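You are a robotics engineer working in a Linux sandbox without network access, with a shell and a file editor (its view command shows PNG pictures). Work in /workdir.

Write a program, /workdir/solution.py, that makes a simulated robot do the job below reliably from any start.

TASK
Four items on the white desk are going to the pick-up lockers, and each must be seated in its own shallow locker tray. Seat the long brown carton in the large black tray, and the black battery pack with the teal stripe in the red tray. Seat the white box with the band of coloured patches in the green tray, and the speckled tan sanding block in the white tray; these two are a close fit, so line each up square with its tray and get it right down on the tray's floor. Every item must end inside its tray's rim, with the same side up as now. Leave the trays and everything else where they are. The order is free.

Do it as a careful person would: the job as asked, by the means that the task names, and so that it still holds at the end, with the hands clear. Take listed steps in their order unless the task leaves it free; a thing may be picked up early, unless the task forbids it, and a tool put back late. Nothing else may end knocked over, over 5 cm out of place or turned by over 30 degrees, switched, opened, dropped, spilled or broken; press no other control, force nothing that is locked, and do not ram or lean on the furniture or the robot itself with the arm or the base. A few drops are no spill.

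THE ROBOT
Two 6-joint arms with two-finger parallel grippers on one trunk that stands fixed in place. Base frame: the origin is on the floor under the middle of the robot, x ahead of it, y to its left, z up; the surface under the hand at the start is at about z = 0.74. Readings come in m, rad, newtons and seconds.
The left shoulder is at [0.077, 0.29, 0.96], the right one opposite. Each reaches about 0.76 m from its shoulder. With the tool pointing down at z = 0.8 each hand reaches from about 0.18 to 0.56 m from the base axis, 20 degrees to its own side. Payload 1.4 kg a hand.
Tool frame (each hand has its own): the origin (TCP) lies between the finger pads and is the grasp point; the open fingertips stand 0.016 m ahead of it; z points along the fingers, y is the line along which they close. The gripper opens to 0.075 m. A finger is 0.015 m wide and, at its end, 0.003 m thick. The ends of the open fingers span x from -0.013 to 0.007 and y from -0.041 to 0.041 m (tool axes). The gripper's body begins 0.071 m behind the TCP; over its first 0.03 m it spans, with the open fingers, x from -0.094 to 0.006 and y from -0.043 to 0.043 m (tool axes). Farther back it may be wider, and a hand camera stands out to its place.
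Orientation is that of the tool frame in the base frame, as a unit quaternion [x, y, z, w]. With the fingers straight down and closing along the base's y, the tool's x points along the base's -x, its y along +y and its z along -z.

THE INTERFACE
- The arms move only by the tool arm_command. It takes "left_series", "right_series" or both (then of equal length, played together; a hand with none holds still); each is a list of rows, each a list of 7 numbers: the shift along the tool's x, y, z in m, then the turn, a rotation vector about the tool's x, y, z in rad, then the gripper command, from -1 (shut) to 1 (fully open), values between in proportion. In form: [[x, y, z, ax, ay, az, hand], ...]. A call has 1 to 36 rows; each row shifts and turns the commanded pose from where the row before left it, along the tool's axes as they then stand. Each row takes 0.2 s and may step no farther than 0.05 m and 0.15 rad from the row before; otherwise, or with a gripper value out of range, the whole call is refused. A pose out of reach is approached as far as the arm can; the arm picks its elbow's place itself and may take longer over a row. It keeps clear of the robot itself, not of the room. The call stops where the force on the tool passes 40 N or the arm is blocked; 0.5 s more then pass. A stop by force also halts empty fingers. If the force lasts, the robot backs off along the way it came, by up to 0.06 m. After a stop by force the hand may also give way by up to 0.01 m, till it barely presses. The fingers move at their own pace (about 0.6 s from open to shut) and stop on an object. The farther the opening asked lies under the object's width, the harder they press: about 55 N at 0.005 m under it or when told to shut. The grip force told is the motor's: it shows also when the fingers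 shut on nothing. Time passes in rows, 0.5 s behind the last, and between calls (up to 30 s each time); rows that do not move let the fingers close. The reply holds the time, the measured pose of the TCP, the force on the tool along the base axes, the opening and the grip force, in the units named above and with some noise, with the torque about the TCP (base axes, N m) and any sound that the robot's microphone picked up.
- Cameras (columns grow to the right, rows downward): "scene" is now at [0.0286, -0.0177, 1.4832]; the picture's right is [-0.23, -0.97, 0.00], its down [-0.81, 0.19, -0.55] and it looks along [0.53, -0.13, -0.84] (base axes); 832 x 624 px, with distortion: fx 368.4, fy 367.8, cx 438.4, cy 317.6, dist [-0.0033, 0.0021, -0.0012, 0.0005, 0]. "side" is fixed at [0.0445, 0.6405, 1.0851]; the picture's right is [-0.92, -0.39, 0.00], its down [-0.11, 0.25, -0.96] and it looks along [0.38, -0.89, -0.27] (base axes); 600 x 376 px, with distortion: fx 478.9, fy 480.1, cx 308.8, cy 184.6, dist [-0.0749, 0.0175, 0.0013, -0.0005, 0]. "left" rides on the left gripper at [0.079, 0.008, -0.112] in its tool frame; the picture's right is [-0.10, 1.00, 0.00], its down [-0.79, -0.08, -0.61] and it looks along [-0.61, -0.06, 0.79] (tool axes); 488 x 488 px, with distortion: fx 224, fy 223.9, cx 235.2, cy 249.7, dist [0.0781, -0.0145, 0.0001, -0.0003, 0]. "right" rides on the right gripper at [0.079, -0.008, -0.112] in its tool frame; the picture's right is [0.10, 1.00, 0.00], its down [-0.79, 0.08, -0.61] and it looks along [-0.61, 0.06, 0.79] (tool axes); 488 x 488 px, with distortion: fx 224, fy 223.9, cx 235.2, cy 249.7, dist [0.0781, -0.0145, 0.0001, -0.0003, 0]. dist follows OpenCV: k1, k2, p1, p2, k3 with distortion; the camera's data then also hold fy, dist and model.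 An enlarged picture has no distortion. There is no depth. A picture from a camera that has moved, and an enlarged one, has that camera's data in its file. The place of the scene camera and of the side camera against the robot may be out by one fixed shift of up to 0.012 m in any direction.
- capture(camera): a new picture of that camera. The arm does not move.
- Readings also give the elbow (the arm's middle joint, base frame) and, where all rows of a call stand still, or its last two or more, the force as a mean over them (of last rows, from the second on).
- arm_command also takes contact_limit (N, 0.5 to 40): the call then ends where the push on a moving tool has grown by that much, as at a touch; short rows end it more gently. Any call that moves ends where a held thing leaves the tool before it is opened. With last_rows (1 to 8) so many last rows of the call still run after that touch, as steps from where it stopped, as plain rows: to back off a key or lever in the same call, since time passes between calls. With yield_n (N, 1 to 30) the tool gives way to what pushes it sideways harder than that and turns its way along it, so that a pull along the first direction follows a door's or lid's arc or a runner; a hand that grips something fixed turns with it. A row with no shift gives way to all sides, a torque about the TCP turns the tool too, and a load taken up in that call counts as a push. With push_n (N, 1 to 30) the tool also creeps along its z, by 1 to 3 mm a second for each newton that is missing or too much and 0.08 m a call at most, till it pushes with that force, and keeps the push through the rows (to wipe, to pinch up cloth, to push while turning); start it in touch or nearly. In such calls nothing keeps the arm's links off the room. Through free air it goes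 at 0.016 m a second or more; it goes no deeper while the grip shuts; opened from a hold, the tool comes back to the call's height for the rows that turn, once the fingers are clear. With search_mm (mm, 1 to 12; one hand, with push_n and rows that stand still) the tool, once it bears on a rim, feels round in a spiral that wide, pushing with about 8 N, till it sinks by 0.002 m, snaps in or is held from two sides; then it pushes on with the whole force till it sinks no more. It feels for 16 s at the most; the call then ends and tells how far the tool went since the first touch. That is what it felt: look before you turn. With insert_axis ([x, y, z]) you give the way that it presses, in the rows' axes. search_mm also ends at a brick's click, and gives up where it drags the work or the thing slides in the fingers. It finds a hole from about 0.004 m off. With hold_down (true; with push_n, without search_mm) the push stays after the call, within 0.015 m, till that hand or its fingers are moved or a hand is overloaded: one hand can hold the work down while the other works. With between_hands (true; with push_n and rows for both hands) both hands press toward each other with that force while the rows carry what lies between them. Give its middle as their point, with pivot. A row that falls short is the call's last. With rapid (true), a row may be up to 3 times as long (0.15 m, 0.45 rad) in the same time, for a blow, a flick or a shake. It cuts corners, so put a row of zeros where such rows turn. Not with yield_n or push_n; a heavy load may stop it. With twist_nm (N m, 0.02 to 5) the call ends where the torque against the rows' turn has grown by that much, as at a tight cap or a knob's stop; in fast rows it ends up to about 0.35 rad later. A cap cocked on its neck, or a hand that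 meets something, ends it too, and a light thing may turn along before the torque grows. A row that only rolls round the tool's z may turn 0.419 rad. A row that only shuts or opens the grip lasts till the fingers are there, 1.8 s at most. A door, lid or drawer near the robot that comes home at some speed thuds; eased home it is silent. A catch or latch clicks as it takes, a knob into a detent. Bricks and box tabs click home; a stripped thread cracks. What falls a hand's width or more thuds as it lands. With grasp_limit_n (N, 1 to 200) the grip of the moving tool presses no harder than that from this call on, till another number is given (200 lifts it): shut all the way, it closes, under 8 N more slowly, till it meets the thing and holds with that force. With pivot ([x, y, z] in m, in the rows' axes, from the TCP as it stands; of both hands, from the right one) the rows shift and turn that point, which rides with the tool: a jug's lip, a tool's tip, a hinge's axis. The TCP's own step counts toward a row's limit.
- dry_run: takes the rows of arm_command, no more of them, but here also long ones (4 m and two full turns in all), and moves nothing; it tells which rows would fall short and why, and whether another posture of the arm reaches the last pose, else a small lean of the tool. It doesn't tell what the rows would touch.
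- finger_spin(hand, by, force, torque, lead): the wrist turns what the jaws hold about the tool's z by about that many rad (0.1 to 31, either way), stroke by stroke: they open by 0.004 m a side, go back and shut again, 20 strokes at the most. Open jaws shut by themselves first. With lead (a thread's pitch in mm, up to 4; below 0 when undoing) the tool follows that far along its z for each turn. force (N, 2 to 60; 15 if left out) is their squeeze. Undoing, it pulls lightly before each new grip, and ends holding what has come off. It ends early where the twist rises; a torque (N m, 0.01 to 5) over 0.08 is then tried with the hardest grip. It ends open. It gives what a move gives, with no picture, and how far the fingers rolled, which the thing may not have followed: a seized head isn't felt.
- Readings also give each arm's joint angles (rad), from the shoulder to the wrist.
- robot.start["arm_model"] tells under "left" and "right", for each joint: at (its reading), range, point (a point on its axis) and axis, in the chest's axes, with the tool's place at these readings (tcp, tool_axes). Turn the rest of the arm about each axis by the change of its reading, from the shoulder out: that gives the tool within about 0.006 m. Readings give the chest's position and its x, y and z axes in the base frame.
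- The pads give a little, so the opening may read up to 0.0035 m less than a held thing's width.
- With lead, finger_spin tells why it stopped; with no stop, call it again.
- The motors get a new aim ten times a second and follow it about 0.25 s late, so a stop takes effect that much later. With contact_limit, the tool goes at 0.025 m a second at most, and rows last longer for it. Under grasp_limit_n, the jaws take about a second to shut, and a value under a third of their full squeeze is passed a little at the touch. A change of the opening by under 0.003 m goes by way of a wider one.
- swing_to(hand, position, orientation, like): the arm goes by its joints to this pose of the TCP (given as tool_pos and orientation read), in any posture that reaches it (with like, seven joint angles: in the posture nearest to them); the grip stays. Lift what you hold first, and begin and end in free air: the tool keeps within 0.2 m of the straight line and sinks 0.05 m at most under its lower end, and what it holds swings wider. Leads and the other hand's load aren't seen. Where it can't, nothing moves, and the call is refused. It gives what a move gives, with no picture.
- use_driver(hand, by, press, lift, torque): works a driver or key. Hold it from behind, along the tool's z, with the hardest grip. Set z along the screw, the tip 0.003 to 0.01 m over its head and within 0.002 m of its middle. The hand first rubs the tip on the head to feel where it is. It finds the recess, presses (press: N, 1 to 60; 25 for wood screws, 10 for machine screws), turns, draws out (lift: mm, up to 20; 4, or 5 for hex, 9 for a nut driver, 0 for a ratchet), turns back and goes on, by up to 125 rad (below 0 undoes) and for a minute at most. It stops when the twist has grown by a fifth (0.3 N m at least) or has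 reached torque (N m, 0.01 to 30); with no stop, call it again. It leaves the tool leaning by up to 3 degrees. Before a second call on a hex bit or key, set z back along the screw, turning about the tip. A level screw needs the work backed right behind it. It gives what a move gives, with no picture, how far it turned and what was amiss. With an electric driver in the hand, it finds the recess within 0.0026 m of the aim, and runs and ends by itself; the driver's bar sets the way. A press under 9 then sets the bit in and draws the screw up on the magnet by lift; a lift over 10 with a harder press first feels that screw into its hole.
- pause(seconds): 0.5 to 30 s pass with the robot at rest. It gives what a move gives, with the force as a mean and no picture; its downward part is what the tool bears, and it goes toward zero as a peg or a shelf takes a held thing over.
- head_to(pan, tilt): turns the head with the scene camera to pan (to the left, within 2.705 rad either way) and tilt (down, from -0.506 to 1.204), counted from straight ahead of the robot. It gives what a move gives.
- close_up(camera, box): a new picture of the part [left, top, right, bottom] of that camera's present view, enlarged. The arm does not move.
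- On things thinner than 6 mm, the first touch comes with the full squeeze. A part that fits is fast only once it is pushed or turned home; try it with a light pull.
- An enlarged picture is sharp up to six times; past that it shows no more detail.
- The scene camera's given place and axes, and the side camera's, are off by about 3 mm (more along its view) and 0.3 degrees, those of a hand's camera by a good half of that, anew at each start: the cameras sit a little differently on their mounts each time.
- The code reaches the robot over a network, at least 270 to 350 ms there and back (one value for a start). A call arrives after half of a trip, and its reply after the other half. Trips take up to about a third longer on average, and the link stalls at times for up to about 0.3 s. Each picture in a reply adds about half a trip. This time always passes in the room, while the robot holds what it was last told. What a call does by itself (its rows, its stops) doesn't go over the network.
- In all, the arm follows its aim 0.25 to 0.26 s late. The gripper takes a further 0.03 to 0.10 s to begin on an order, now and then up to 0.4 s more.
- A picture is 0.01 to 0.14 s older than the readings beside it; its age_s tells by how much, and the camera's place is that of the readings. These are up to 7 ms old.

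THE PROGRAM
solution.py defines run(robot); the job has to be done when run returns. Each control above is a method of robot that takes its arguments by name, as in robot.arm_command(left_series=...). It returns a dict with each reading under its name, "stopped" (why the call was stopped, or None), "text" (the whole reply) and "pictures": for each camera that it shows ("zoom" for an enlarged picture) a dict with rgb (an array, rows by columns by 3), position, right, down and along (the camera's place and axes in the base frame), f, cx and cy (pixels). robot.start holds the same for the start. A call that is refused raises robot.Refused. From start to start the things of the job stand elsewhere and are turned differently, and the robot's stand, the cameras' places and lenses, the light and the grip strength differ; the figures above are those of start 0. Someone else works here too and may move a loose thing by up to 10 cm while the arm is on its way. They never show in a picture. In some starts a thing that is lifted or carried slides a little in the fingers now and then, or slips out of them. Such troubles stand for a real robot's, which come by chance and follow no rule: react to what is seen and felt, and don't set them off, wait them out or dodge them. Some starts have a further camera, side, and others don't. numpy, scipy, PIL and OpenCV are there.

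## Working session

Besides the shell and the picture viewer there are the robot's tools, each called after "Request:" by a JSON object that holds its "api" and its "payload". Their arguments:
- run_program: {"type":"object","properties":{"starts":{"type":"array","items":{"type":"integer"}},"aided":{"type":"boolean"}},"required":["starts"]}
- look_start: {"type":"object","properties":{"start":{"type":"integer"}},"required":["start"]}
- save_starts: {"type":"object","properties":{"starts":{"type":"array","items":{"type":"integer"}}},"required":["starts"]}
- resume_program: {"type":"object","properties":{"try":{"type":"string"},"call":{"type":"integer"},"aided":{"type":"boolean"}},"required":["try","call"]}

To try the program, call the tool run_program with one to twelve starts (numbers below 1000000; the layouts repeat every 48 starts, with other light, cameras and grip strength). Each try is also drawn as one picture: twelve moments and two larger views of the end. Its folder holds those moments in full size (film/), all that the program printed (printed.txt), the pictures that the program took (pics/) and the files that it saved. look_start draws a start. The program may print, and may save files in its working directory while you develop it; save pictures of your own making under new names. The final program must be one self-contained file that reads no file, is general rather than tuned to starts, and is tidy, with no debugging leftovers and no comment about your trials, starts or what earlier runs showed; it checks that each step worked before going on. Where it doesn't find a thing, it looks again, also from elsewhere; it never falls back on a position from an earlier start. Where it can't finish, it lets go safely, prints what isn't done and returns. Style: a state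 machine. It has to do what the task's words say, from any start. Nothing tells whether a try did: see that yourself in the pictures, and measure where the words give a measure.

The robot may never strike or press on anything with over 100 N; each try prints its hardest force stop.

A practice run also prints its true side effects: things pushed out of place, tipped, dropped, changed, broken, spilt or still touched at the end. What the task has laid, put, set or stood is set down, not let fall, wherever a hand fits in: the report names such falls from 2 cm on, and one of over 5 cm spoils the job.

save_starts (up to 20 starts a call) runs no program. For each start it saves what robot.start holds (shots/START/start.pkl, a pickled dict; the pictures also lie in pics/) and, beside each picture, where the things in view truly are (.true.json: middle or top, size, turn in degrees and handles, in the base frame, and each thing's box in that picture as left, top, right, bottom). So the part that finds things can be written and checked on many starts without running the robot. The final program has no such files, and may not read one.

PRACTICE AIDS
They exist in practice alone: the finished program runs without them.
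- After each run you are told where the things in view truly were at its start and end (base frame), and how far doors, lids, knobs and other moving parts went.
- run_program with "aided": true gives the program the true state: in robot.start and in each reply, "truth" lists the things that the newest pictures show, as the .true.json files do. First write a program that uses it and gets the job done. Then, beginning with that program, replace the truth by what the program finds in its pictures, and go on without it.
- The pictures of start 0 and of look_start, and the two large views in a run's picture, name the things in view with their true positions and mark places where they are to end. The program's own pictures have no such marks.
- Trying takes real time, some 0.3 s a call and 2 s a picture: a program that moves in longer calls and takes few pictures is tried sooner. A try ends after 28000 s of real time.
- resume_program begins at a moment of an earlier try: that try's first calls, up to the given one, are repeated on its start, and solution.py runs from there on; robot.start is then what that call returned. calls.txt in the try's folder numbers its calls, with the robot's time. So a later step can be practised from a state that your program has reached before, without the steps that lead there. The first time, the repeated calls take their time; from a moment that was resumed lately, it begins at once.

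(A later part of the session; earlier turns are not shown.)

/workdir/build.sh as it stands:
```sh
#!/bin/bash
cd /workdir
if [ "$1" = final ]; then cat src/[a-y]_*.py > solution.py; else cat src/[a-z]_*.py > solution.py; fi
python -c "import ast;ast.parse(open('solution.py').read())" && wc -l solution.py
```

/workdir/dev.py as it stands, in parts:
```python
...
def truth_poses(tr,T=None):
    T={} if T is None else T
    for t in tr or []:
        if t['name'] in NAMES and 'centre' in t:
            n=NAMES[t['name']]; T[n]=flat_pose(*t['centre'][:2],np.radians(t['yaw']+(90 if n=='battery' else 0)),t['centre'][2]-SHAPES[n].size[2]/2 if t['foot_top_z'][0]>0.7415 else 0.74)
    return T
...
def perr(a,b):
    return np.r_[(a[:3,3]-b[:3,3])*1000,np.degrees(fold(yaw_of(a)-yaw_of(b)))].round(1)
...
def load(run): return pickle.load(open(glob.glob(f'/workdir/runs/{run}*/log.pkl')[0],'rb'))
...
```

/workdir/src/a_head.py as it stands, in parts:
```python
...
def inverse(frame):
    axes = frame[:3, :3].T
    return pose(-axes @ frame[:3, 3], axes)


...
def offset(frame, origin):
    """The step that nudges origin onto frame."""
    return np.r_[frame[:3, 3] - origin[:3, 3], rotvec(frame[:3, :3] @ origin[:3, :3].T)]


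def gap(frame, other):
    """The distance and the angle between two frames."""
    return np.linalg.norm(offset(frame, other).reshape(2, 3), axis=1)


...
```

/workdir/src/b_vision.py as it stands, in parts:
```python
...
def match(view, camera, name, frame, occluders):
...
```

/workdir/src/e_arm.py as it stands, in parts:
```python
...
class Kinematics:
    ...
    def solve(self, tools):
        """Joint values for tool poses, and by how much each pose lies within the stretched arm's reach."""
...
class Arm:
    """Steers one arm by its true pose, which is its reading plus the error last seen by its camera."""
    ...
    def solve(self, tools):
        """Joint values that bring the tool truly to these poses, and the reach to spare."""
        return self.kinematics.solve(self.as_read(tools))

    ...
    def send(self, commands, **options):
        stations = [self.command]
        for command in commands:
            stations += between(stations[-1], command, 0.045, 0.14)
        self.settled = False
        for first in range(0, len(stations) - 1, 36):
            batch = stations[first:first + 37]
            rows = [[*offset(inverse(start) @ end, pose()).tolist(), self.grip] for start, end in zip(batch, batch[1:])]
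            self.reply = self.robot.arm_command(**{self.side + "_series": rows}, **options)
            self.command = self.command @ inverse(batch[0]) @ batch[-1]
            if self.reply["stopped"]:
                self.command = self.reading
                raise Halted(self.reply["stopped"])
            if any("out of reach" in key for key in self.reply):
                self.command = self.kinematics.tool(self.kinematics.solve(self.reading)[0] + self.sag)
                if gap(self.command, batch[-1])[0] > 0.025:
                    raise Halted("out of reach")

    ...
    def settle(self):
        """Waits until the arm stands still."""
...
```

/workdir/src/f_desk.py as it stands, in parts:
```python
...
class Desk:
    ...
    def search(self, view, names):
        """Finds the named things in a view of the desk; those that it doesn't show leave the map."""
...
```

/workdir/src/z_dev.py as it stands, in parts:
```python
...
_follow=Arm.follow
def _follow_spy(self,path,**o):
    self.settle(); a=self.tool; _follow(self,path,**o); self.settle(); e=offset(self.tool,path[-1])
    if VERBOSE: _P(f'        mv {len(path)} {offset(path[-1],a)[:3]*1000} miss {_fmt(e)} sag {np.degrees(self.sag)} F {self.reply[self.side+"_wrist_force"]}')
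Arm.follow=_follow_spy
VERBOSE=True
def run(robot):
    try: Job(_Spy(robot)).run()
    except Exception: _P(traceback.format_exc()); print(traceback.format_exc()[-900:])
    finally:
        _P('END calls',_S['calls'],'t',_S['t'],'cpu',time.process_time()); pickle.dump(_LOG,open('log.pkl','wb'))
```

```bash
cd /workdir && grep -v "^      lag" runs/008_start0/out.txt | cut -c1-220 | sed -n 120,150p; python - <<'EOF'
from dev import *
L=load('008'); 
class R: pass
r=R(); r.start=pickle.load(open('shots/0/start.pkl','rb')); a=Arm(r,'right')
for i in (21,23,24,25,26,27): print(i,a.kinematics.solve(L[i]['reading']),L[i]['reading'][:3,3],L[i]['reading'][:3,2])
print({k:v for k,v in r.start['arm_model']['right'].items()})
EOF
```

```text
        mv 2 [-2.1 -0.5  5.1] miss [ 6.  15.6  2.5]mm [-1.3  3.5  4. ]d sag [ 1.9  2.9 -2.9  2.9 -0.8 -2.9] F [3.0, 0.3, -2.9]
   REFUSED arm_command row 1 steps farther than a row can; nothing moved
[148 t=248] recover carton
[149 t=250] put_back carton
   REFUSED arm_command row 1 steps farther than a row can; nothing moved
[149 t=250] recover carton
[150 t=252] put_back carton
   REFUSED arm_command row 1 steps farther than a row can; nothing moved
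[150 t=252] recover carton
[151 t=253] set_down_here carton
   REFUSED arm_command row 1 steps farther than a row can; nothing moved
[151 t=253] recover carton
[152 t=255] set_down_here carton
   REFUSED arm_command row 1 steps farther than a row can; nothing moved
[152 t=255] recover carton
[153 t=257] set_down_here carton
   REFUSED arm_command row 1 steps farther than a row can; nothing moved
[153 t=257] recover carton
[154 t=258] set_down_here carton
   REFUSED arm_command row 1 steps farther than a row can; nothing moved
[154 t=258] recover carton
[155 t=260] set_down_here carton
   REFUSED arm_command row 1 steps farther than a row can; nothing moved
[155 t=260] recover carton
[156 t=262] set_down_here carton
   REFUSED arm_command row 1 steps farther than a row can; nothing moved
[156 t=262] recover carton
[157 t=264] set_down_here carton
   REFUSED arm_command row 1 steps farther than a row can; nothing moved
[157 t=264] recover carton
[158 t=265] set_down_here carton
21 (array([ 0.4594,  0.6055,  1.5371,  0.9372, -0.0533,  0.5679]), np.float64(0.10472853303006102)) [ 0.4002 -0.1153  0.8518] [ 0.0789 -0.0204 -0.9967]
23 (array([ 0.4569,  0.7273,  1.674 ,  0.6739, -0.0493,  0.5795]), np.float64(0.1270104153300199)) [ 0.3981 -0.1162  0.7736] [ 0.0812 -0.0151 -0.9966]
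24 (array([ 0.4581,  0.7137,  1.6278,  0.7605, -0.0478,  0.5752]), np.float64(0.1192818160510215)) [ 0.3967 -0.1163  0.7894] [ 0.0566 -0.0254 -0.9981]
25 (array([ 0.1233,  0.4495,  1.9571,  0.6724, -0.1215,  0.0373]), np.float64(0.17870229698876655)) [ 0.3747 -0.2797  0.8147] [ 0.0765 -0.1127 -0.9907]
26 (array([ 0.1326,  0.5194,  1.9128,  0.6994, -0.1174,  0.0377]), np.float64(0.17013765310501355)) [ 0.3744 -0.2761  0.8026] [ 0.0254 -0.1147 -0.9931]Traceback (most recent call last):
  File "<stdin>", line 5, in <module>
IndexError: list index out of range
```

View /workdir/runs/008_start0/film.png

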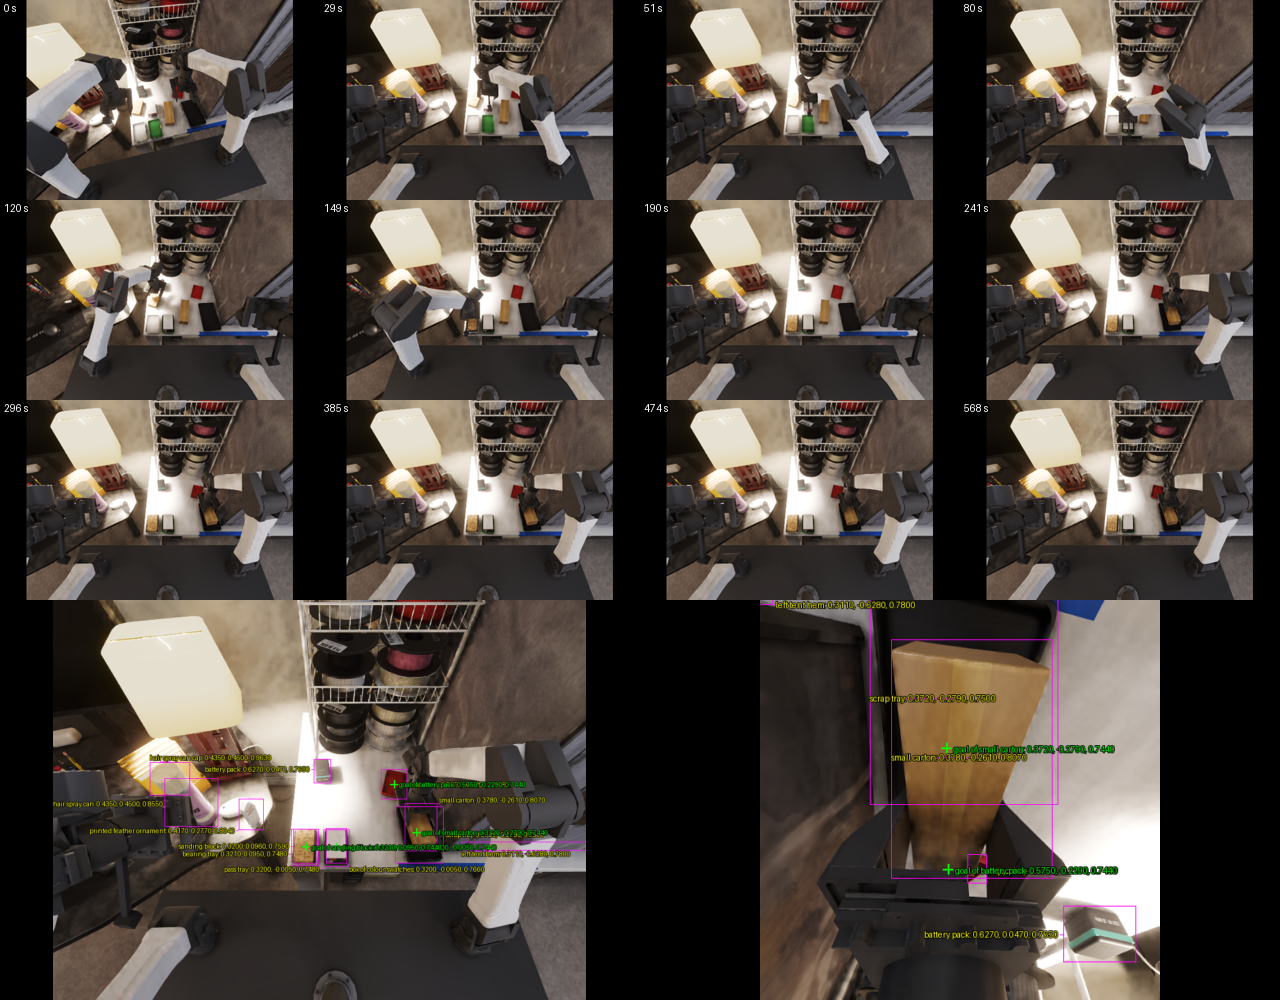

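```bash
cd /workdir && python - <<'EOF'
def sub(path, old, new, count=1):
    s=open(path).read()
    assert old in s, (path, old[:60])
    open(path,'w').write(s.replace(old,new,count))
sub('src/e_arm.py','''            self.command = self.command @ inverse(batch[0]) @ batch[-1]
''','''            self.command = batch[-1]
''')
sub('src/e_arm.py','if gap(self.command, batch[-1])[0] > 0.025:','if gap(self.command, batch[-1])[0] > 0.025 or batch[-1] is not stations[-1]:')
sub('src/z_dev.py','''    self.settle(); a=self.tool; _follow(self,path,**o); self.settle(); e=offset(self.tool,path[-1])
''','''    self.settle(); a=self.tool; K=self.kinematics; q0=K.solve(self.reading)[0]; c0=K.solve(self.command)[0]; _follow(self,path,**o); self.settle(); e=offset(self.tool,path[-1])
    _MOVES.append(dict(side=self.side,q0=q0,c0=c0,q1=K.solve(self.reading)[0],c1=K.solve(self.command)[0],path=self.solve(path)[0],held=self.grip<0,t=_S['t'],F=self.reply[self.side+"_wrist_force"]))
''')
sub('src/z_dev.py',"VERBOSE=True","VERBOSE=True; _MOVES=[]")
sub('src/z_dev.py',"pickle.dump(_LOG,open('log.pkl','wb'))","pickle.dump(_LOG,open('log.pkl','wb')); pickle.dump(_MOVES,open('moves.pkl','wb'))")
EOF
./build.sh
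```

```text
1638 solution.py
```

Request:
{"api": "run_program", "payload": {"starts": [0,3,5,12], "aided": true}}

```text
start 0: the program ran to its end; ended at 350 s after 213 calls; force stops 0; side effects: none; picture: runs/009_start0/film.png
truly, at the start (base frame, m): small carton middle [0.398, -0.114, 0.766], turned 172.0 degrees; scrap tray top [0.372, -0.279, 0.744], turned -177.0 degrees; box of colour swatches middle [0.46, -0.005, 0.762], turned 0.0 degrees; pass tray top [0.32, -0.005, 0.744], turned 0.0 degrees; sanding block middle [0.497, 0.089, 0.755], turned -19.0 degrees; bearing tray top [0.32, 0.095, 0.744], turned 0.0 degrees; battery pack middle [0.627, 0.047, 0.765], turned -83.0 degrees; reject tray top [0.575, -0.229, 0.744], turned 163.0 degrees; scrap tray middle [0.372, -0.279, 0.75], turned -177.0 degrees; bearing tray middle [0.32, 0.095, 0.748], turned 0.0 degrees; printed feather ornament middle [0.417, 0.277, 0.804], turned -30.0 degrees; pass tray middle [0.32, -0.005, 0.748], turned 0.0 degrees; reject tray middle [0.575, -0.229, 0.748], turned 163.0 degrees; hair spray can cap middle [0.435, 0.45, 0.963], turned -82.0 degrees; computer mouse middle [0.465, 0.35, 0.763], turned -65.0 degrees; hair spray can middle [0.435, 0.45, 0.855], turned -82.0 degrees
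truly, at the end (base frame, m): small carton middle [0.37, -0.277, 0.77], turned -177.0 degrees; scrap tray top [0.372, -0.279, 0.744], turned -177.0 degrees; box of colour swatches middle [0.32, -0.006, 0.766], turned 0.0 degrees; pass tray top [0.32, -0.005, 0.744], turned 0.0 degrees; sanding block middle [0.32, 0.096, 0.759], turned 0.0 degrees; bearing tray top [0.319, 0.095, 0.744], turned 0.0 degrees; battery pack middle [0.576, -0.229, 0.769], turned -107.0 degrees; reject tray top [0.575, -0.229, 0.744], turned 163.0 degrees; hair spray can cap middle [0.435, 0.45, 0.963], turned -82.0 degrees; printed feather ornament middle [0.417, 0.277, 0.804], turned -30.0 degrees; hair spray can middle [0.435, 0.45, 0.855], turned -82.0 degrees; left tent flap middle [0.311, -0.627, 1.138], turned to 0.0 degrees (shut 0.0, open 88.0); scrap tray middle [0.372, -0.279, 0.75], turned -177.0 degrees; bearing tray middle [0.319, 0.095, 0.748], turned 0.0 degrees; computer mouse middle [0.465, 0.35, 0.763], turned -65.0 degrees; padded mailer middle [0.511, 0.528, 0.843], turned -38.0 degrees
truly, parts that move: left tent flap turns from 0 (shut) to 88 (open) degrees: 0 at the start, 0 to 0 on the way, 0 at the end; table lamp switch turns from -19 (shut) to 19 (open) degrees: 19 at the start, 19 to 19 on the way, 19 at the end; left tent hem turns from 0 (shut) to 88 (open) degrees: 0 at the start, 0 to 0 on the way, 0 at the end
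All four items are seated.

start 3: the program ran to its end; ended at 417 s after 250 calls; force stops 0; side effects: none; picture: runs/009_start3/film.png
truly, at the start (base frame, m): small carton middle [0.413, -0.04, 0.766], turned -1.0 degrees; scrap tray top [0.42, -0.16, 0.744], turned 0.0 degrees; box of colour swatches middle [0.51, 0.095, 0.762], turned 0.0 degrees; pass tray top [0.348, 0.074, 0.744], turned 85.0 degrees; sanding block middle [0.576, 0.206, 0.755], turned -6.0 degrees; bearing tray top [0.366, 0.196, 0.744], turned 175.0 degrees; battery pack middle [0.552, 0.007, 0.765], turned 179.0 degrees; reject tray top [0.673, -0.016, 0.744], turned 133.0 degrees; left tent flap middle [0.361, -0.527, 1.138], turned to 0.0 degrees (shut 0.0, open 88.0); bearing tray middle [0.366, 0.196, 0.748], turned 175.0 degrees; pass tray middle [0.348, 0.074, 0.748], turned 85.0 degrees; left tent hem middle [0.361, -0.528, 0.78], turned to 0.0 degrees (shut 0.0, open 88.0); printed feather ornament middle [0.467, 0.377, 0.804], turned -30.0 degrees; computer mouse middle [0.515, 0.45, 0.763], turned -65.0 degrees; hair spray can cap middle [0.485, 0.55, 0.963], turned -82.0 degrees; scrap tray middle [0.42, -0.16, 0.75], turned 0.0 degrees
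truly, at the end (base frame, m): small carton middle [0.42, -0.162, 0.77], turned 0.0 degrees; scrap tray top [0.42, -0.16, 0.744], turned 0.0 degrees; box of colour swatches middle [0.349, 0.073, 0.766], turned -96.0 degrees; pass tray top [0.349, 0.073, 0.744], turned 84.0 degrees; sanding block middle [0.363, 0.193, 0.759], turned -3.0 degrees; bearing tray top [0.364, 0.191, 0.744], turned 176.0 degrees; battery pack middle [0.676, -0.014, 0.769], turned -136.0 degrees; reject tray top [0.673, -0.016, 0.744], turned 133.0 degrees; left tent flap middle [0.361, -0.527, 1.138], turned to 0.0 degrees (shut 0.0, open 88.0); left tent left zip middle [0.351, -0.308, 1.413], slid to 0.0 (shut 0.0, open 0.637); bearing tray middle [0.364, 0.191, 0.748], turned 176.0 degrees; hair spray can cap middle [0.485, 0.55, 0.963], turned -82.0 degrees; printed feather ornament middle [0.467, 0.377, 0.804], turned -30.0 degrees; left tent hem middle [0.361, -0.528, 0.78], turned to 0.0 degrees (shut 0.0, open 88.0); scrap tray middle [0.42, -0.16, 0.75], turned 0.0 degrees; pass tray middle [0.349, 0.073, 0.748], turned 84.0 degrees
truly, parts that move: left tent flap turns from 0 (shut) to 88 (open) degrees: 0 at the start, 0 to 0 on the way, 0 at the end; left tent hem turns from 0 (shut) to 88 (open) degrees: 0 at the start, 0 to 0 on the way, 0 at the end; table lamp switch turns from -19 (shut) to 19 (open) degrees: 19 at the start, 19 to 19 on the way, 19 at the end; computer tower power button slides from 0 (shut) to 3 (open) mm: -0 at the start, -0 to -0 on the way, -0 at the end; left tent left zip slides from 0 (shut) to 637 (open) mm: 0 at the start, 0 to 0 on the way, 0 at the end
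All four items are seated.

start 5: the program ran to its end; ended at 452 s after 267 calls; force stops 0; side effects: none; picture: runs/009_start5/film.png
truly, at the start (base frame, m): small carton middle [0.421, -0.146, 0.766], turned 4.0 degrees; scrap tray top [0.489, -0.267, 0.744], turned -175.0 degrees; box of colour swatches middle [0.614, -0.003, 0.762], turned 174.0 degrees; pass tray top [0.42, -0.005, 0.744], turned 0.0 degrees; sanding block middle [0.645, 0.084, 0.755], turned -3.0 degrees; bearing tray top [0.396, 0.097, 0.744], turned 4.0 degrees; battery pack middle [0.737, -0.089, 0.765], turned -33.0 degrees; reject tray top [0.602, -0.132, 0.744], turned -161.0 degrees; bearing tray middle [0.396, 0.097, 0.748], turned 4.0 degrees; pass tray middle [0.42, -0.005, 0.748], turned 0.0 degrees; printed feather ornament middle [0.517, 0.277, 0.804], turned -30.0 degrees; scrap tray middle [0.489, -0.267, 0.75], turned -175.0 degrees; computer mouse middle [0.565, 0.35, 0.763], turned -65.0 degrees; reject tray middle [0.602, -0.132, 0.748], turned -161.0 degrees; hair spray can cap middle [0.535, 0.45, 0.963], turned -82.0 degrees; hair spray can middle [0.535, 0.45, 0.855], turned -82.0 degrees
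truly, at the end (base frame, m): small carton middle [0.487, -0.268, 0.77], turned 5.0 degrees; scrap tray top [0.489, -0.267, 0.744], turned -175.0 degrees; box of colour swatches middle [0.419, -0.004, 0.766], turned -180.0 degrees; pass tray top [0.42, -0.004, 0.744], turned 0.0 degrees; sanding block middle [0.398, 0.097, 0.759], turned 5.0 degrees; bearing tray top [0.397, 0.097, 0.744], turned 4.0 degrees; battery pack middle [0.599, -0.131, 0.769], turned -69.0 degrees; reject tray top [0.602, -0.132, 0.744], turned -161.0 degrees; hair spray can cap middle [0.535, 0.45, 0.963], turned -82.0 degrees; left tent flap middle [0.411, -0.627, 1.138], turned to 0.0 degrees (shut 0.0, open 88.0); printed feather ornament middle [0.517, 0.277, 0.804], turned -30.0 degrees; hair spray can middle [0.535, 0.45, 0.855], turned -82.0 degrees; scrap tray middle [0.489, -0.267, 0.75], turned -175.0 degrees; bearing tray middle [0.397, 0.097, 0.748], turned 4.0 degrees
truly, parts that move: left tent flap turns from 0 (shut) to 88 (open) degrees: 0 at the start, 0 to 0 on the way, 0 at the end; computer tower power button slides from 0 (shut) to 3 (open) mm: -0 at the start, -0 to -0 on the way, -0 at the end; table lamp switch turns from -19 (shut) to 19 (open) degrees: 19 at the start, 19 to 19 on the way, 19 at the end; left tent hem turns from 0 (shut) to 88 (open) degrees: 0 at the start, 0 to 0 on the way, 0 at the end
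All four items are seated.

start 12: the program ran to its end; ended at 579 s after 345 calls; force stops 0; side effects: none; picture: runs/009_start12/film.png
truly, at the start (base frame, m): small carton middle [0.426, -0.056, 0.766], turned 1.0 degrees; scrap tray top [0.42, -0.21, 0.744], turned 0.0 degrees; box of colour swatches middle [0.509, 0.065, 0.762], turned -10.0 degrees; pass tray top [0.37, 0.045, 0.744], turned 0.0 degrees; sanding block middle [0.52, 0.15, 0.755], turned 0.0 degrees; bearing tray top [0.37, 0.145, 0.744], turned 0.0 degrees; battery pack middle [0.637, 0.138, 0.765], turned -177.0 degrees; reject tray top [0.662, -0.092, 0.744], turned -168.0 degrees; scrap tray middle [0.42, -0.21, 0.75], turned 0.0 degrees; pass tray middle [0.37, 0.045, 0.748], turned 0.0 degrees; bearing tray middle [0.37, 0.145, 0.748], turned 0.0 degrees; printed feather ornament middle [0.467, 0.327, 0.804], turned -30.0 degrees; reject tray middle [0.662, -0.092, 0.748], turned -168.0 degrees; hair spray can cap middle [0.485, 0.5, 0.963], turned -82.0 degrees; computer mouse middle [0.515, 0.4, 0.763], turned -65.0 degrees; hair spray can middle [0.485, 0.5, 0.855], turned -82.0 degrees
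truly, at the end (base frame, m): small carton middle [0.42, -0.211, 0.77], turned 0.0 degrees; scrap tray top [0.42, -0.21, 0.744], turned 0.0 degrees; box of colour swatches middle [0.369, 0.045, 0.766], turned 0.0 degrees; pass tray top [0.37, 0.045, 0.744], turned 0.0 degrees; sanding block middle [0.375, 0.143, 0.759], turned 1.0 degrees; bearing tray top [0.373, 0.145, 0.744], turned 0.0 degrees; battery pack middle [0.663, -0.092, 0.769], turned -78.0 degrees; reject tray top [0.662, -0.092, 0.744], turned -168.0 degrees; left tent flap middle [0.361, -0.577, 1.138], turned to 0.0 degrees (shut 0.0, open 88.0); hair spray can cap middle [0.485, 0.5, 0.963], turned -82.0 degrees; printed feather ornament middle [0.467, 0.327, 0.804], turned -30.0 degrees; scrap tray middle [0.42, -0.21, 0.75], turned 0.0 degrees; bearing tray middle [0.373, 0.145, 0.748], turned 0.0 degrees; hair spray can middle [0.485, 0.5, 0.855], turned -82.0 degrees; left tent hem middle [0.361, -0.578, 0.78], turned to 0.0 degrees (shut 0.0, open 88.0)
truly, parts that move: left tent flap turns from 0 (shut) to 88 (open) degrees: 0 at the start, 0 to 0 on the way, 0 at the end; left tent hem turns from 0 (shut) to 88 (open) degrees: 0 at the start, 0 to 0 on the way, 0 at the end; table lamp switch turns from -19 (shut) to 19 (open) degrees: 19 at the start, 19 to 19 on the way, 19 at the end
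All four items are seated.
```

```bash
cd /workdir && cp -r src src_v2 && cat > st.py <<'EOF'
import sys,glob,re
for d in sorted(glob.glob(f'/workdir/runs/{sys.argv[1]}*/out.txt'),key=lambda p:int(re.search(r'start(\d+)',p).group(1))):
    o=[];L=open(d).read().split('\n')
    for l in L:
        m=re.match(r'\[(\d+) t=(\d+)\] (\w+)',l)
        if m:
            s=m.group(3)
            if s in('seek_tray','put_back','set_down_here','withdraw','recover','search_by_hand'): o.append(f'{s.upper()}@{m.group(1)}')
            if s=='align' and last=='lower': o.append(f'REALIGN@{m.group(1)}')
            last=s
        elif l.startswith('   plan') and last=='approach':
            w=l.split(); i=w.index('lean'); o.append(f'{w[i-2][-5:]}:{w[i-1][0]}{w[i+1]}/s{w[i+7]}/r{w[i+9]}/c{float(w[i+11]):.0f}'+('>' if 'relay' in l else ''))
        elif 'MISSING' in l: o.append(re.search(r'look#\d+',l).group(0)+l[l.index('MISSING')+7:])
        elif re.search('STOPPED|REFUSED|KEY|Traceback',l): o.append('!'+l.strip()[:90])
        elif 'MOVED' in l: o+=re.findall(r'\w+:[\d.]+\(MOVED \d+\)',l)
        elif l.startswith('END'): o.append(l[:30])
    q=[float(x) for x in re.findall(r' q=([\d.]+)','\n'.join(L))]
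    print(d.split('/')[-2],' '.join(o),f'qmin {min(q):.2f}' if q else '')
EOF
python st.py 009; grep -h "in tray" runs/009*/out.txt | grep -v "w 0.075" | sed 's/.* d \[/d [/' | cut -c1-170 | awk 'NR%3==0' | head -30
```

```text
009_start0 box:r20/s0/r64/c3 block:l15/s0/r78/c2 arton:r5/s0/r126/c4 ttery:r55/s0/r37/c5 END calls 213 t 349.6 cpu 31.1 qmin 0.00
009_start3 look#1 {'sanding block'} WITHDRAW@12 box:l35/s0/r132/c4 block:l25/s0/r60/c3 arton:r15/s0/r106/c2 ttery:l55/s7/r47/c10 !KEY 231 left hand out of reach, approached as far as the arm can row 1 (row 1: the arm can !KEY 240 left hand out of reach, approached as far as the arm can row 1 (row 1: the arm is  RECOVER@240 WITHDRAW@242 END calls 250 t 416.5 cpu 37.7 qmin 0.51
009_start5 look#1 {'white box'} WITHDRAW@14 whox:0.65(MOVED 70) box:r30/s0/r50/c3 block:l40/s0/r44/c4 arton:r10/s0/r150/c2 ttery:r55/s10/r14/c13 look#35 {'red tray'} END calls 267 t 451.7 cpu 38.1 qmin 0.36
009_start12 box:l20/s0/r54/c4 whox:0.83(MOVED 12) WITHDRAW@64 whox:0.84(MOVED 12) block:l15/s0/r55/c4 sack:0.67(MOVED 11) arton:r5/s0/r71/c3 ttery:l50/s16/r15/c27> WITHDRAW@218 ttery:l50/s16/r18/c27> ttery:r45/s0/r119/c4 END calls 345 t 578.8 cpu 51.8 qmin 0.48
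d [ 0.1 -0.1 -0.2]mm [-0.1 -0.  -0.1]d | in tray [ 1.4 -0.4  3.3] yaw 0.3 h [-1.7 -1.3 -0.1  0.2] true-mine [-1.1 -0.5  1.2]
d [-0.1 -0.1 -0. ]mm [ 0.1 -0.1  0. ]d | in tray [-1.   0.4 25.5] yaw -0.2 h [22.1 22.1 21.  21. ] true-mine [-1.1 -0.4  1.5]
d [ 1.   0.2 -0.2]mm [-0.4  0.2 -0.2]d | in tray [-0.3  2.   4.5] yaw -0.2 h [ 1.2  1.5 -0.4 -0.1] true-mine [ 0.1 -0.9 -0.5]
d [ 0.  -0.1 -0.2]mm [ 0.  0. -0.]d | in tray [-0.6  0.8 38. ] yaw -0.2 h [34.8 25.8 42.2 33.2] true-mine [0.9 0.2 0.3]
d [-0.1  0.1 -0. ]mm [ 0.1 -0.2 -0.3]d | in tray [ 5.8 -0.5 39.7] yaw 0.2 h [35.2 35.5 35.9 36.3] true-mine [-1.1 -0.1 -0.7]
      lag [2.3 2.4 8.8] F [-0.6, -1.3, -2.2] w 0.0749 | in tray [ 0.3 -0.2  3.9] yaw 0.5 h [-0.1 -0.1 -0.1 -0.1] true-mine [0.6 0.5 0.1]
d [ 0.1 -0.1 -0. ]mm [ 0.3 -0.1  0. ]d | in tray [-0.7  0.6 26.4] yaw 0.0 h [22.6 22.6 22.2 22.2] true-mine [-0.4  0.4  1.1]
      lag [5.9 0.2 0.9] F [-3.7, 2.3, 0.9] w 0.0749 | in tray [-1.2  0.1  5. ] yaw -0.2 h [0.7 0.6 1.4 1.3] true-mine [ 0.4 -0.1 -1.5]
d [-0.1 -0.   0.2]mm [0.1 0.  0. ]d | in tray [ 0.9  0.8 26. ] yaw 0.1 h [22.2 21.6 22.4 21.8] true-mine [ 0.1  0.  -2. ]
d [ 0.8  0.2 -0.2]mm [-0.2 -0.1 -0.2]d | in tray [ 0.2 -1.9  7.2] yaw 0.0 h [3.7 3.3 3.2 2.8] true-mine [ 1.7  0.8 -2.2]
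d [ 0.  0. -0.]mm [-0.1  0.   0. ]d | in tray [ 2.1  0.5 31.1] yaw -0.1 h [27.1 27.4 26.9 27.1] true-mine [ 0.9 -0.4  1.9]
d [ 0.7 -0.  -0.3]mm [-0.1  0.4 -0. ]d | in tray [-0.2  1.2 35.9] yaw -0.5 h [31.7 31.7 32.2 32.2] true-mine [-0.4  0.  -0.9]
d [0.5 0.2 1.2]mm [ 0.1 -2.   0.4]d | in tray [-1.2 -1.1  4. ] yaw -0.7 h [ 1.2  1.  -0.9 -1.1] true-mine [ 1.3 -0.2 -0. ]
d [-0.2  0.   0. ]mm [-0.1 -0.   0. ]d | in tray [-0.4 -1.  26.3] yaw 0.1 h [21.9 22.6 22.1 22.7] true-mine [ 1.4 -0.1  0.2]
d [ 0.6  0.4 -0.5]mm [-0.7  0.  -0.8]d | in tray [ 3.9 -2.3 32.1] yaw -0.4 h [29.7 28.  28.1 26.4] true-mine [-1.9  0.1  2.9]
d [-0.4 -0.1  0.5]mm [0.7 0.  0. ]d | in tray [ 2.9 -0.3 14.6] yaw -0.1 h [18.1 17.2  4.1  3.1] true-mine [-2.9  0.2  4.5]
d [ 0.1  0.  -0.4]mm [-0.6 -0.  -0.2]d | in tray [-1.1  1.3 38.9] yaw 0.7 h [34.4 35.2 34.7 35.4] true-mine [0.2 0.1 2.1]
d [-0.   0.1 -0.3]mm [ 0.5 -0.9  0.7]d | in tray [ -9.7 -10.8  39.8] yaw -1.3 h [38.6 37.3 34.2 33. ] true-mine [-1.7 -0.9 -0.7]
d [-0.3  0.1 -0. ]mm [-0.2 -0.3  0.4]d | in tray [ 1.8  1.3 14.5] yaw -0.1 h [10.3 10.4 10.6 10.7] true-mine [-1.7 -1.3  0.5]
d [0.2 0.1 0. ]mm [ 0.3 -0.   0. ]d | in tray [ 3.4 -0.6 37.7] yaw -0.6 h [33.4 33.2 34.2 34. ] true-mine [-1.3 -0.4 -1.2]
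      lag [0.9 2.1 7.9] F [0.6, 1.0, -2.1] w 0.0747 | in tray [-1.3  0.3  4.1] yaw 0.4 h [0.  0.2 0.1 0.3] true-mine [ 0.3 -0.2 -0.6]
d [ 0.1  0.1 -0.1]mm [-0.2 -0.1 -0.1]d | in tray [-6.1  0.3 14.6] yaw 0.2 h [17.8 17.7  3.4  3.4] true-mine [-1.9  0.   1.6]
d [ 0.  -0.1  0.2]mm [ 0.  -0.1 -0.2]d | in tray [ 1.   3.5 38.3] yaw 0.3 h [33.6 34.2 34.5 35.1] true-mine [-0.7 -1.2  1.7]
d [ 0.1  0.1 -0.1]mm [-0.9 -1.4 -0.5]d | in tray [ 4.3  3.2 35. ] yaw 1.1 h [31.7 32.2 29.7 30.2] true-mine [-1.4  1.1  0. ]
d [-0.2 -0.  -0. ]mm [ 0.  -0.5 -0.5]d | in tray [-2.5 -0.5 23.3] yaw 0.4 h [20.2 20.  18.6 18.4] true-mine [-1.1  0.4  0.7]
```

```bash
cd /workdir && cat > fr.py <<'EOF'
from dev import *
import sys
import matplotlib; matplotlib.use('Agg'); import matplotlib.pyplot as plt
fs=sorted(glob.glob(f'runs/{sys.argv[1]}*/moves.pkl'))
fig,ax=plt.subplots(2,6,figsize=(18,7))
for k,f in enumerate(fs):
    M=pickle.load(open(f,'rb'))
    for m in M:
        if len(m['path'])>14: continue
        d=np.degrees(m['q1']-m['q0']); lag=np.degrees(m['c1']-m['q1'])
        for j in range(6):
            ax[int(m['held']),j].plot(np.clip(d[j],-3,3),np.clip(lag[j],-2.5,2.5),'o' if m['side']=='left' else 'x',ms=3,color=f'C{k}')
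for a in ax.flat: a.grid()
plt.tight_layout(); plt.savefig('v/a.png',dpi=80)
EOF
python fr.py 009
```

```text
Traceback (most recent call last):
  File "/workdir/fr.py", line 3, in <module>
    import matplotlib; matplotlib.use('Agg'); import matplotlib.pyplot as plt
    ^^^^^^^^^^^^^^^^^
ModuleNotFoundError: No module named 'matplotlib'
```

```bash
cd /workdir && cat > fr.py <<'EOF'
from dev import *
import sys
fs=sorted(glob.glob(f'runs/{sys.argv[1]}*/moves.pkl'))
for f in fs:
    M=pickle.load(open(f,'rb'))
    for side in('left','right'):
        o=f.split('/')[1][4:]+' '+side[0]
        for j in range(6):
            R=np.array([(np.degrees(m['q1']-m['q0'])[j],np.degrees(m['c1']-m['q1'])[j],m['held'],len(m['path'])) for m in M if m['side']==side and len(m['path'])<12])
            R=R[np.abs(R[:,0])>0.3]
            if len(R)<5: o+=' | -'; continue
            A=np.c_[np.sign(R[:,0]),np.ones(len(R)),R[:,2]]; x=np.linalg.lstsq(A,R[:,1],rcond=None)[0]; res=R[:,1]-A@x
            o+=f' | f{x[0]:.2f} b{x[1]:+.2f} h{x[2]:+.2f} s{1.48*np.median(abs(res)):.2f}'
        print(o)
EOF
python fr.py 009; grep -n -B12 -A6 "withdraw" runs/009_start12/out.txt | cut -c1-200 | head -64
```

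```text
start0 l | f0.26 b-0.03 h-0.00 s0.05 | f0.70 b-0.05 h-0.25 s0.20 | f0.40 b-0.09 h+0.08 s0.11 | f0.26 b-0.16 h-0.08 s0.24 | f0.34 b+0.14 h-0.00 s0.13 | f0.18 b-0.11 h+0.01 s0.12
start0 r | f0.17 b+0.02 h+0.08 s0.11 | f0.78 b-0.10 h-0.66 s0.30 | f0.23 b-0.18 h-0.09 s0.35 | f0.31 b-0.07 h-0.76 s0.61 | f0.38 b-0.13 h-0.18 s0.32 | f0.31 b+0.02 h+0.05 s0.15
start12 l | f0.19 b+0.02 h+0.15 s0.08 | f0.77 b+0.35 h-0.82 s0.48 | f0.11 b-1.35 h+0.30 s0.85 | f0.07 b+0.66 h-0.66 s0.57 | f0.28 b-0.04 h+0.16 s0.24 | f0.13 b-0.04 h+0.22 s0.12
start12 r | - | f0.85 b-0.19 h-0.65 s0.31 | f0.21 b-0.17 h-0.80 s0.62 | f0.31 b-0.12 h-0.93 s0.82 | f0.33 b-0.05 h-0.01 s0.23 | f0.21 b+0.04 h-0.25 s0.09
start3 l | f0.21 b+0.02 h+0.06 s0.09 | f0.53 b-0.77 h+0.13 s1.00 | f-0.65 b+1.22 h-1.64 s1.12 | f0.04 b-0.88 h-0.61 s1.34 | f0.23 b+0.08 h-0.53 s0.43 | f0.24 b-0.02 h+0.04 s0.20
start3 r | - | f0.73 b-0.10 h-0.37 s0.16 | f0.33 b+0.10 h-0.34 s0.37 | f0.28 b-0.22 h+0.01 s0.50 | - | f0.28 b-0.15 h+0.12 s0.15
start5 l | f0.19 b-0.04 h+0.07 s0.18 | f0.80 b+0.11 h-0.28 s0.18 | f0.29 b-0.18 h-0.25 s0.40 | f0.31 b+0.00 h+0.07 s0.18 | f0.27 b+0.03 h-0.04 s0.34 | f0.22 b-0.05 h+0.05 s0.13
start5 r | f0.23 b-0.04 h-0.03 s0.10 | f0.84 b+0.02 h-0.72 s0.40 | f0.23 b-0.31 h-0.35 s0.46 | f0.52 b+0.15 h-1.62 s1.72 | f0.16 b+0.02 h-0.15 s0.23 | f0.21 b+0.02 h+0.03 s0.15
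51-   look#9 q=0.66 err [-10.4  -3.2   3.4]mm [-1.  -1.5 -3.5]d gray:0.49/72 reay:0.81/41 blay:0.65/53 caon:0.70/79 bary:0.65/21 sack:0.73/24 whay:0.61/107 whox:0.80/62
52-      lag [ 0.4 -1.   5.5] F [3.2, -3.1, -1.0] w 0.0749 | in tray [-0.9  0.3  4.4] yaw 0.5 h [0.2 0.3 0.6 0.7] true-mine [-0.1 -0.3 -0.9]
53-[57 t=91] survey 
54-        mv 27 [-155.   253.9  211. ] miss [-1.3  0.8  1.5]mm [ 0.1 -0.9  0.7]d sag [ 0.2 -0.4 -0.5  0.1 -0.1  0. ] F [0.6, -1.8, 2.9]
55-   search#10 gray:0.51 reay:0.62 blay:0.53 caon:0.69 bary:0.73 sack:0.61 whay:0.59 whox:0.83(MOVED 12)
56-   seated [] unseen [] hard set()
57-[60 t=100] choose 
58-   plan white box left lean 10 along 0 z 32 skew 0 spare 121 cost 2.5 
59-[60 t=100] approach white box
60-        mv 28 [ 145.9 -251.9 -207.9] miss [-1.5 -2.   1.8]mm [-1.4  0.3 -0.5]d sag [ 0.8 -0.4 -0.5  0.4 -1.3  0.8] F [-3.7, 2.3, 0.9]
61-   look#11 q=0.64 err [-10.4  -2.8   2.6]mm [-1.9 -2.3 -3.7]d gray:0.58/51 blay:0.61/60 caon:0.71/80 whay:0.63/127 whox:0.83/62
62-      lag [5.9 0.2 0.9] F [-3.7, 2.3, 0.9] w 0.0749 | in tray [-1.2  0.1  5. ] yaw -0.2 h [0.7 0.6 1.4 1.3] true-mine [ 0.4 -0.1 -1.5]
63:[64 t=113] withdraw white box
64-        mv 2 [ 0.  0. 10.] miss [ 1.2 -0.5 -1. ]mm [-0.   0.   0.1]d sag [ 0.6  0.3 -1.2  0.5  0.1  0.3] F [0.5, -0.7, -2.7]
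65-[68 t=119] survey 
66-        mv 28 [-144.4  253.6  195.6] miss [-2.3  3.4  5.5]mm [ 0.3 -0.8  0.9]d sag [ 0.6 -0.1 -1.2  0.5  0.1  0.3] F [0.0, 0.3, 0.5]
67-   search#12 gray:0.52 reay:0.62 blay:0.53 caon:0.68 bary:0.72 sack:0.60 whay:0.57 whox:0.84(MOVED 12)
68-   seated ['white box'] unseen [] hard set()
69-[71 t=126] choose 
--
192-      lag [ 4.4 -0.4  7.5] F [-0.7, 0.0, -1.1] w 0.0749
193-        mv 2 [-1.8 -1.5  6.6] miss [-0.   0.8 -7.4]mm [-0.3  0.4 -0. ]d sag [ 0.3  0.8 -2.1  0.8 -0.1 -0.1] F [1.3, 0.0, -2.6]
194-        mv 2 [ 0.  -0.8  7.4] miss [-0.   0.7  0.7]mm [ 0.   0.2 -0. ]d sag [ 0.1 -0.1 -2.1  0.8  0.3 -0.1] F [0.9, 0.9, -2.6]
195-        mv 8 [  0.   -0.7 -46.1] miss [ 1.8 -0.3 10.2]mm [ 0.  -0.8  0.1]d sag [ 0.  -0.3 -1.5  0.7  0.4 -0.1] F [-1.5, 0.8, 2.1]
196-        mv 2 [ -1.8   0.3 -10.2] miss [1.  0.4 0.2]mm [ 0.2 -0.6  0.2]d sag [ 0.   1.  -1.5  0.7  0.2 -0.1] F [-3.2, 0.1, 1.7]
197-   look#36 q=0.63 err [-7.5  6.3  9.2]mm [-1.  -5.7 -2.6]d blay:0.65/28 bary:0.71/31
198-      lag [ 0.6 -1.  -7. ] F [-3.2, 0.1, 1.7] w 0.0749
199-        mv 1 [-2.6  0.2 -0.2] miss [ 0.9 -0.8 -3.2]mm [-0.   0.1  0.2]d sag [ 0.   1.5 -2.4  1.  -0.1 -0.1] F [2.0, -0.4, 0.1]
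200-        mv 1 [-0.9  0.8  3.2] miss [-1.5  0.9 -5.1]mm [ 0.2  0.4 -0. ]d sag [ 0.   0.9 -1.9  1.  -0.2 -0.1] F [7.1, 0.1, -1.9]
201-        mv 1 [ 1.5 -0.9  5.1] miss [-0.5  0.4 -0.9]mm [ 0.2  0.2 -0. ]d sag [ 0.   0.5 -1.9  1.2 -0.3 -0.1] F [3.9, -0.4, -1.7]
202-[216 t=368] grasp battery
203-   width 0.0634 45.4
204:[218 t=370] withdraw battery
205-        mv 7 [ 0.  0. 65.] miss [-2.3  1.4 -2.5]mm [0.1 0.6 0.2]d sag [ 0.   0.5 -1.9  1.2 -0.3 -0.1] F [0.8, -0.8, -1.8]
206-[222 t=377] survey 
207-        mv 29 [-412.9  191.8  231.1] miss [-4.5  0.8 12.3]mm [-0.4 -1.4  0.5]d sag [ 0.   0.5 -2.7  1.2 -0.3 -0.1] F [-0.6, -1.5, 0.0]
208-   search#37 gray:0.49 reay:0.62 blay:0.52 caon:0.68 bary:0.73 sack:0.67 whay:0.57 whox:0.81
209-   seated ['carton', 'sanding block', 'white box'] unseen [] hard set()
210-[225 t=385] choose 
```

```bash
cd /workdir && grep -h -A1 "grasp battery" runs/009*/out.txt | grep width; grep -v "mv " runs/009_start12/out.txt | sed -n '/^\[225 /,$p' | cut -c1-200 | head -50; python - <<'EOF'
from dev import *
L=load('009_start12')
for i in (0,10,12):
    e=L[i]; T=truth_poses(e['truth'])
    print(i,{k[:7]:(perr(f,T[k]).tolist()) for k,f in e['things'].items() if k in T})
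e=L[10]; T=truth_poses(e['truth']); print('before',{k[:7]:(perr(f,T[k]).tolist()) for k,f in e['before'].items() if k in T})
EOF
```

```text
   width 0.0559 44.9
   width 0.0634 45.4
   width 0.0562 46.2
   width 0.0559 46.0
   width 0.0574 39.7
   width 0.0591 40.8
[225 t=385] choose 
   plan battery left lean 55 along 30 z 39 skew 10 spare 14 cost 25.9 relay [516.   4.]
[225 t=385] approach battery
   look#38 q=0.71 err [-9.4  4.   9.6]mm [-1.2 -6.1 -2.4]d reay:0.77/103 blay:0.61/59 caon:0.67/55 bary:0.91/25
      lag [ 1.3  0.7 -6. ] F [-1.8, -0.2, 1.7] w 0.0749
   plan battery left lean 50 along 30 z 39 skew 16 spare 18 cost 26.9 relay [516.   4.]
[231 t=403] descend battery
   look#39 q=0.68 err [-7.7  6.4  9.9]mm [-1.  -5.9 -2.4]d reay:0.76/58 blay:0.60/42 caon:0.65/27 bary:0.73/56
      lag [ 1.3 -0.1 -5.9] F [-0.9, -0.1, 1.0] w 0.0749
   look#40 q=0.65 err [-7.9  6.3  9.3]mm [-1.  -5.8 -2.6]d blay:0.67/28 bary:0.71/39
      lag [ 1.5 -0.9 -4. ] F [-4.8, 0.5, 2.0] w 0.0749
[255 t=436] grasp battery
   width 0.0562 46.2
[257 t=439] lift battery
   look#41 q=0.55 err [-7.9  6.6  9.2]mm [-0.9 -5.7 -2.7]d blay:0.60/38
      lag [15.9 -3.9 31.9] F [3.4, -0.9, -3.9] w 0.0562 hold [32.3 -0.5 37.9] d [ 1.7 -0.5  1.9]mm [ 2.3 -3.2  1.8]d
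[260 t=442] carry battery
[268 t=457] align battery
   look#42 q=0.51 err [-11.1   6.5   3.2]mm [ 0.4 -0.4 -3.6]d reay:0.56/53
      lag [ 8.6 -3.4 22. ] F [2.6, -1.8, -3.9] w 0.0562 hold [34.9  0.4 34.3] d [ 2.6  0.8 -3.6]mm [0.5 2.7 0.2]d
   look#43 q=0.53 err [-10.8   3.3   3. ]mm [ 0.3  0.1 -3.9]d reay:0.58/54
      lag [10.8 -2.4 16.1] F [-1.0, -0.4, -1.7] w 0.0562 hold [35.2  0.4 33.4] d [ 0.3  0.1 -0.9]mm [0.2 0.7 0.1]d
   look#44 q=0.60 err [-11.2   3.4   2.8]mm [ 0.3  0.1 -3.8]d reay:0.66/46
      lag [13.9 -5.1 27.3] F [-0.4, 0.2, -4.0] w 0.0562 hold [35.3  0.5 33.1] d [ 0.1  0.1 -0.3]mm [-0.   0.2  0.1]d
[283 t=474] lower battery
   look#45 q=0.61 err [-12.6   4.1   3.7]mm [ 0.4 -0.1 -3.8]d reay:0.69/38
      lag [10.2 -2.3 11.2] F [-5.1, 3.0, -0.3] w 0.0562 hold [35.2  0.6 33.1] d [-0.1  0.1  0. ]mm [-0.   0.   0.1]d
[286 t=478] release battery
[290 t=485] inspect battery
   look#46 q=0.65 err [-12.8   3.    3.8]mm [ 0.6 -0.3 -3.6]d reay:0.62/91 bary:0.93/21
      lag [ 3.1 -0.1 12. ] F [3.3, -4.8, -0.8] w 0.0749
[293 t=488] survey 
   search#47 gray:0.49 reay:0.62 blay:0.49 caon:0.69 bary:0.71 sack:0.67 whay:0.57 whox:0.81
   seated ['carton', 'sanding block', 'white box'] unseen [] hard set()
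[296 t=498] choose 
   plan battery right lean 45 along -8 z 31 skew 0 spare 121 cost 4.1 
[296 t=498] approach battery
   look#48 q=0.67 err [-11.1  -5.6  -7. ]mm [1.  2.4 1.7]d reay:0.66/117 bary:0.74/66
      lag [ 4.8  0.3 -0.1] F [-4.2, -4.3, 0.4] w 0.0749
   plan battery right lean 45 along -8 z 31 skew 0 spare 119 cost 4.1 
[301 t=516] descend battery
   look#49 q=0.68 err [-10.3  -5.9  -7.9]mm [0.9 2.4 1.7]d reay:0.68/114 bary:0.73/68
      lag [ 0.1 -2.1 -6.5] F [-0.4, 0.9, 1.7] w 0.0749
   look#50 q=0.68 err [-9.7 -6.5 -8.2]mm [0.6 2.3 1.6]d reay:0.75/58 bary:0.70/27
      lag [ 0.3 -1.8 -5.7] F [-0.3, 0.5, 1.0] w 0.0749
[307 t=524] grasp battery
   width 0.0559 46.0
[309 t=528] lift battery
   look#51 q=0.65 err [-10.9  -7.6  -8.8]mm [1.1 2.6 1.5]d gray:0.47/10 reay:0.73/70
      lag [13.5  8.2 26.4] F [1.1, 1.0, -4.1] w 0.0559 hold [-7.7 -1.  29.3] d [ 0.5 -1.  -1. ]mm [ 0.   0.6 -0.1]d
0 {'green t': [-6.3, 2.0, -0.0, 0.2], 'black t': [-4.6, 1.0, 0.0, 0.2], 'carton': [-6.1, 2.5, 0.0, 0.5], 'battery': [-7.0, 3.6, -0.0, 0.5], 'sanding': [-7.5, 2.5, -0.0, 0.3], 'white t': [-7.2, 1.8, -0.0, 0.2], 'white b': [-6.5, 2.9, -0.0, 0.3]}
10 {'green t': [-6.2, 1.5, 0.0, 0.3], 'black t': [-4.6, 1.0, 0.0, 0.2], 'carton': [-6.1, 2.6, -0.0, 0.6], 'battery': [-7.0, 3.7, -0.0, 0.5], 'sanding': [-7.4, 2.3, -0.0, 0.5], 'white t': [-7.2, 1.9, -0.0, 0.0], 'white b': [-13.1, 0.0, 10.9, 0.5]}
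12 {'black t': [-4.6, 1.0, 0.0, 0.2], 'carton': [-6.1, 2.6, -0.0, 0.6], 'battery': [-6.9, 3.6, -0.0, 0.3], 'sanding': [-7.6, 2.3, -0.0, 0.5], 'white t': [-7.2, 1.6, -0.0, -0.3], 'white b': [-13.0, 0.0, 10.8, 0.5]}
before {'green t': [-6.1, 0.8, 0.0, -0.1], 'black t': [-5.1, 1.2, 0.0, 0.8], 'carton': [-5.3, 1.5, -0.0, 0.3], 'battery': [-5.7, 4.9, -0.0, 0.8], 'sanding': [-6.5, 3.3, 0.0, 0.5], 'white t': [-7.0, 2.2, -0.0, 0.4], 'white b': [-5.9, 1.1, 0.9, 0.4]}
```

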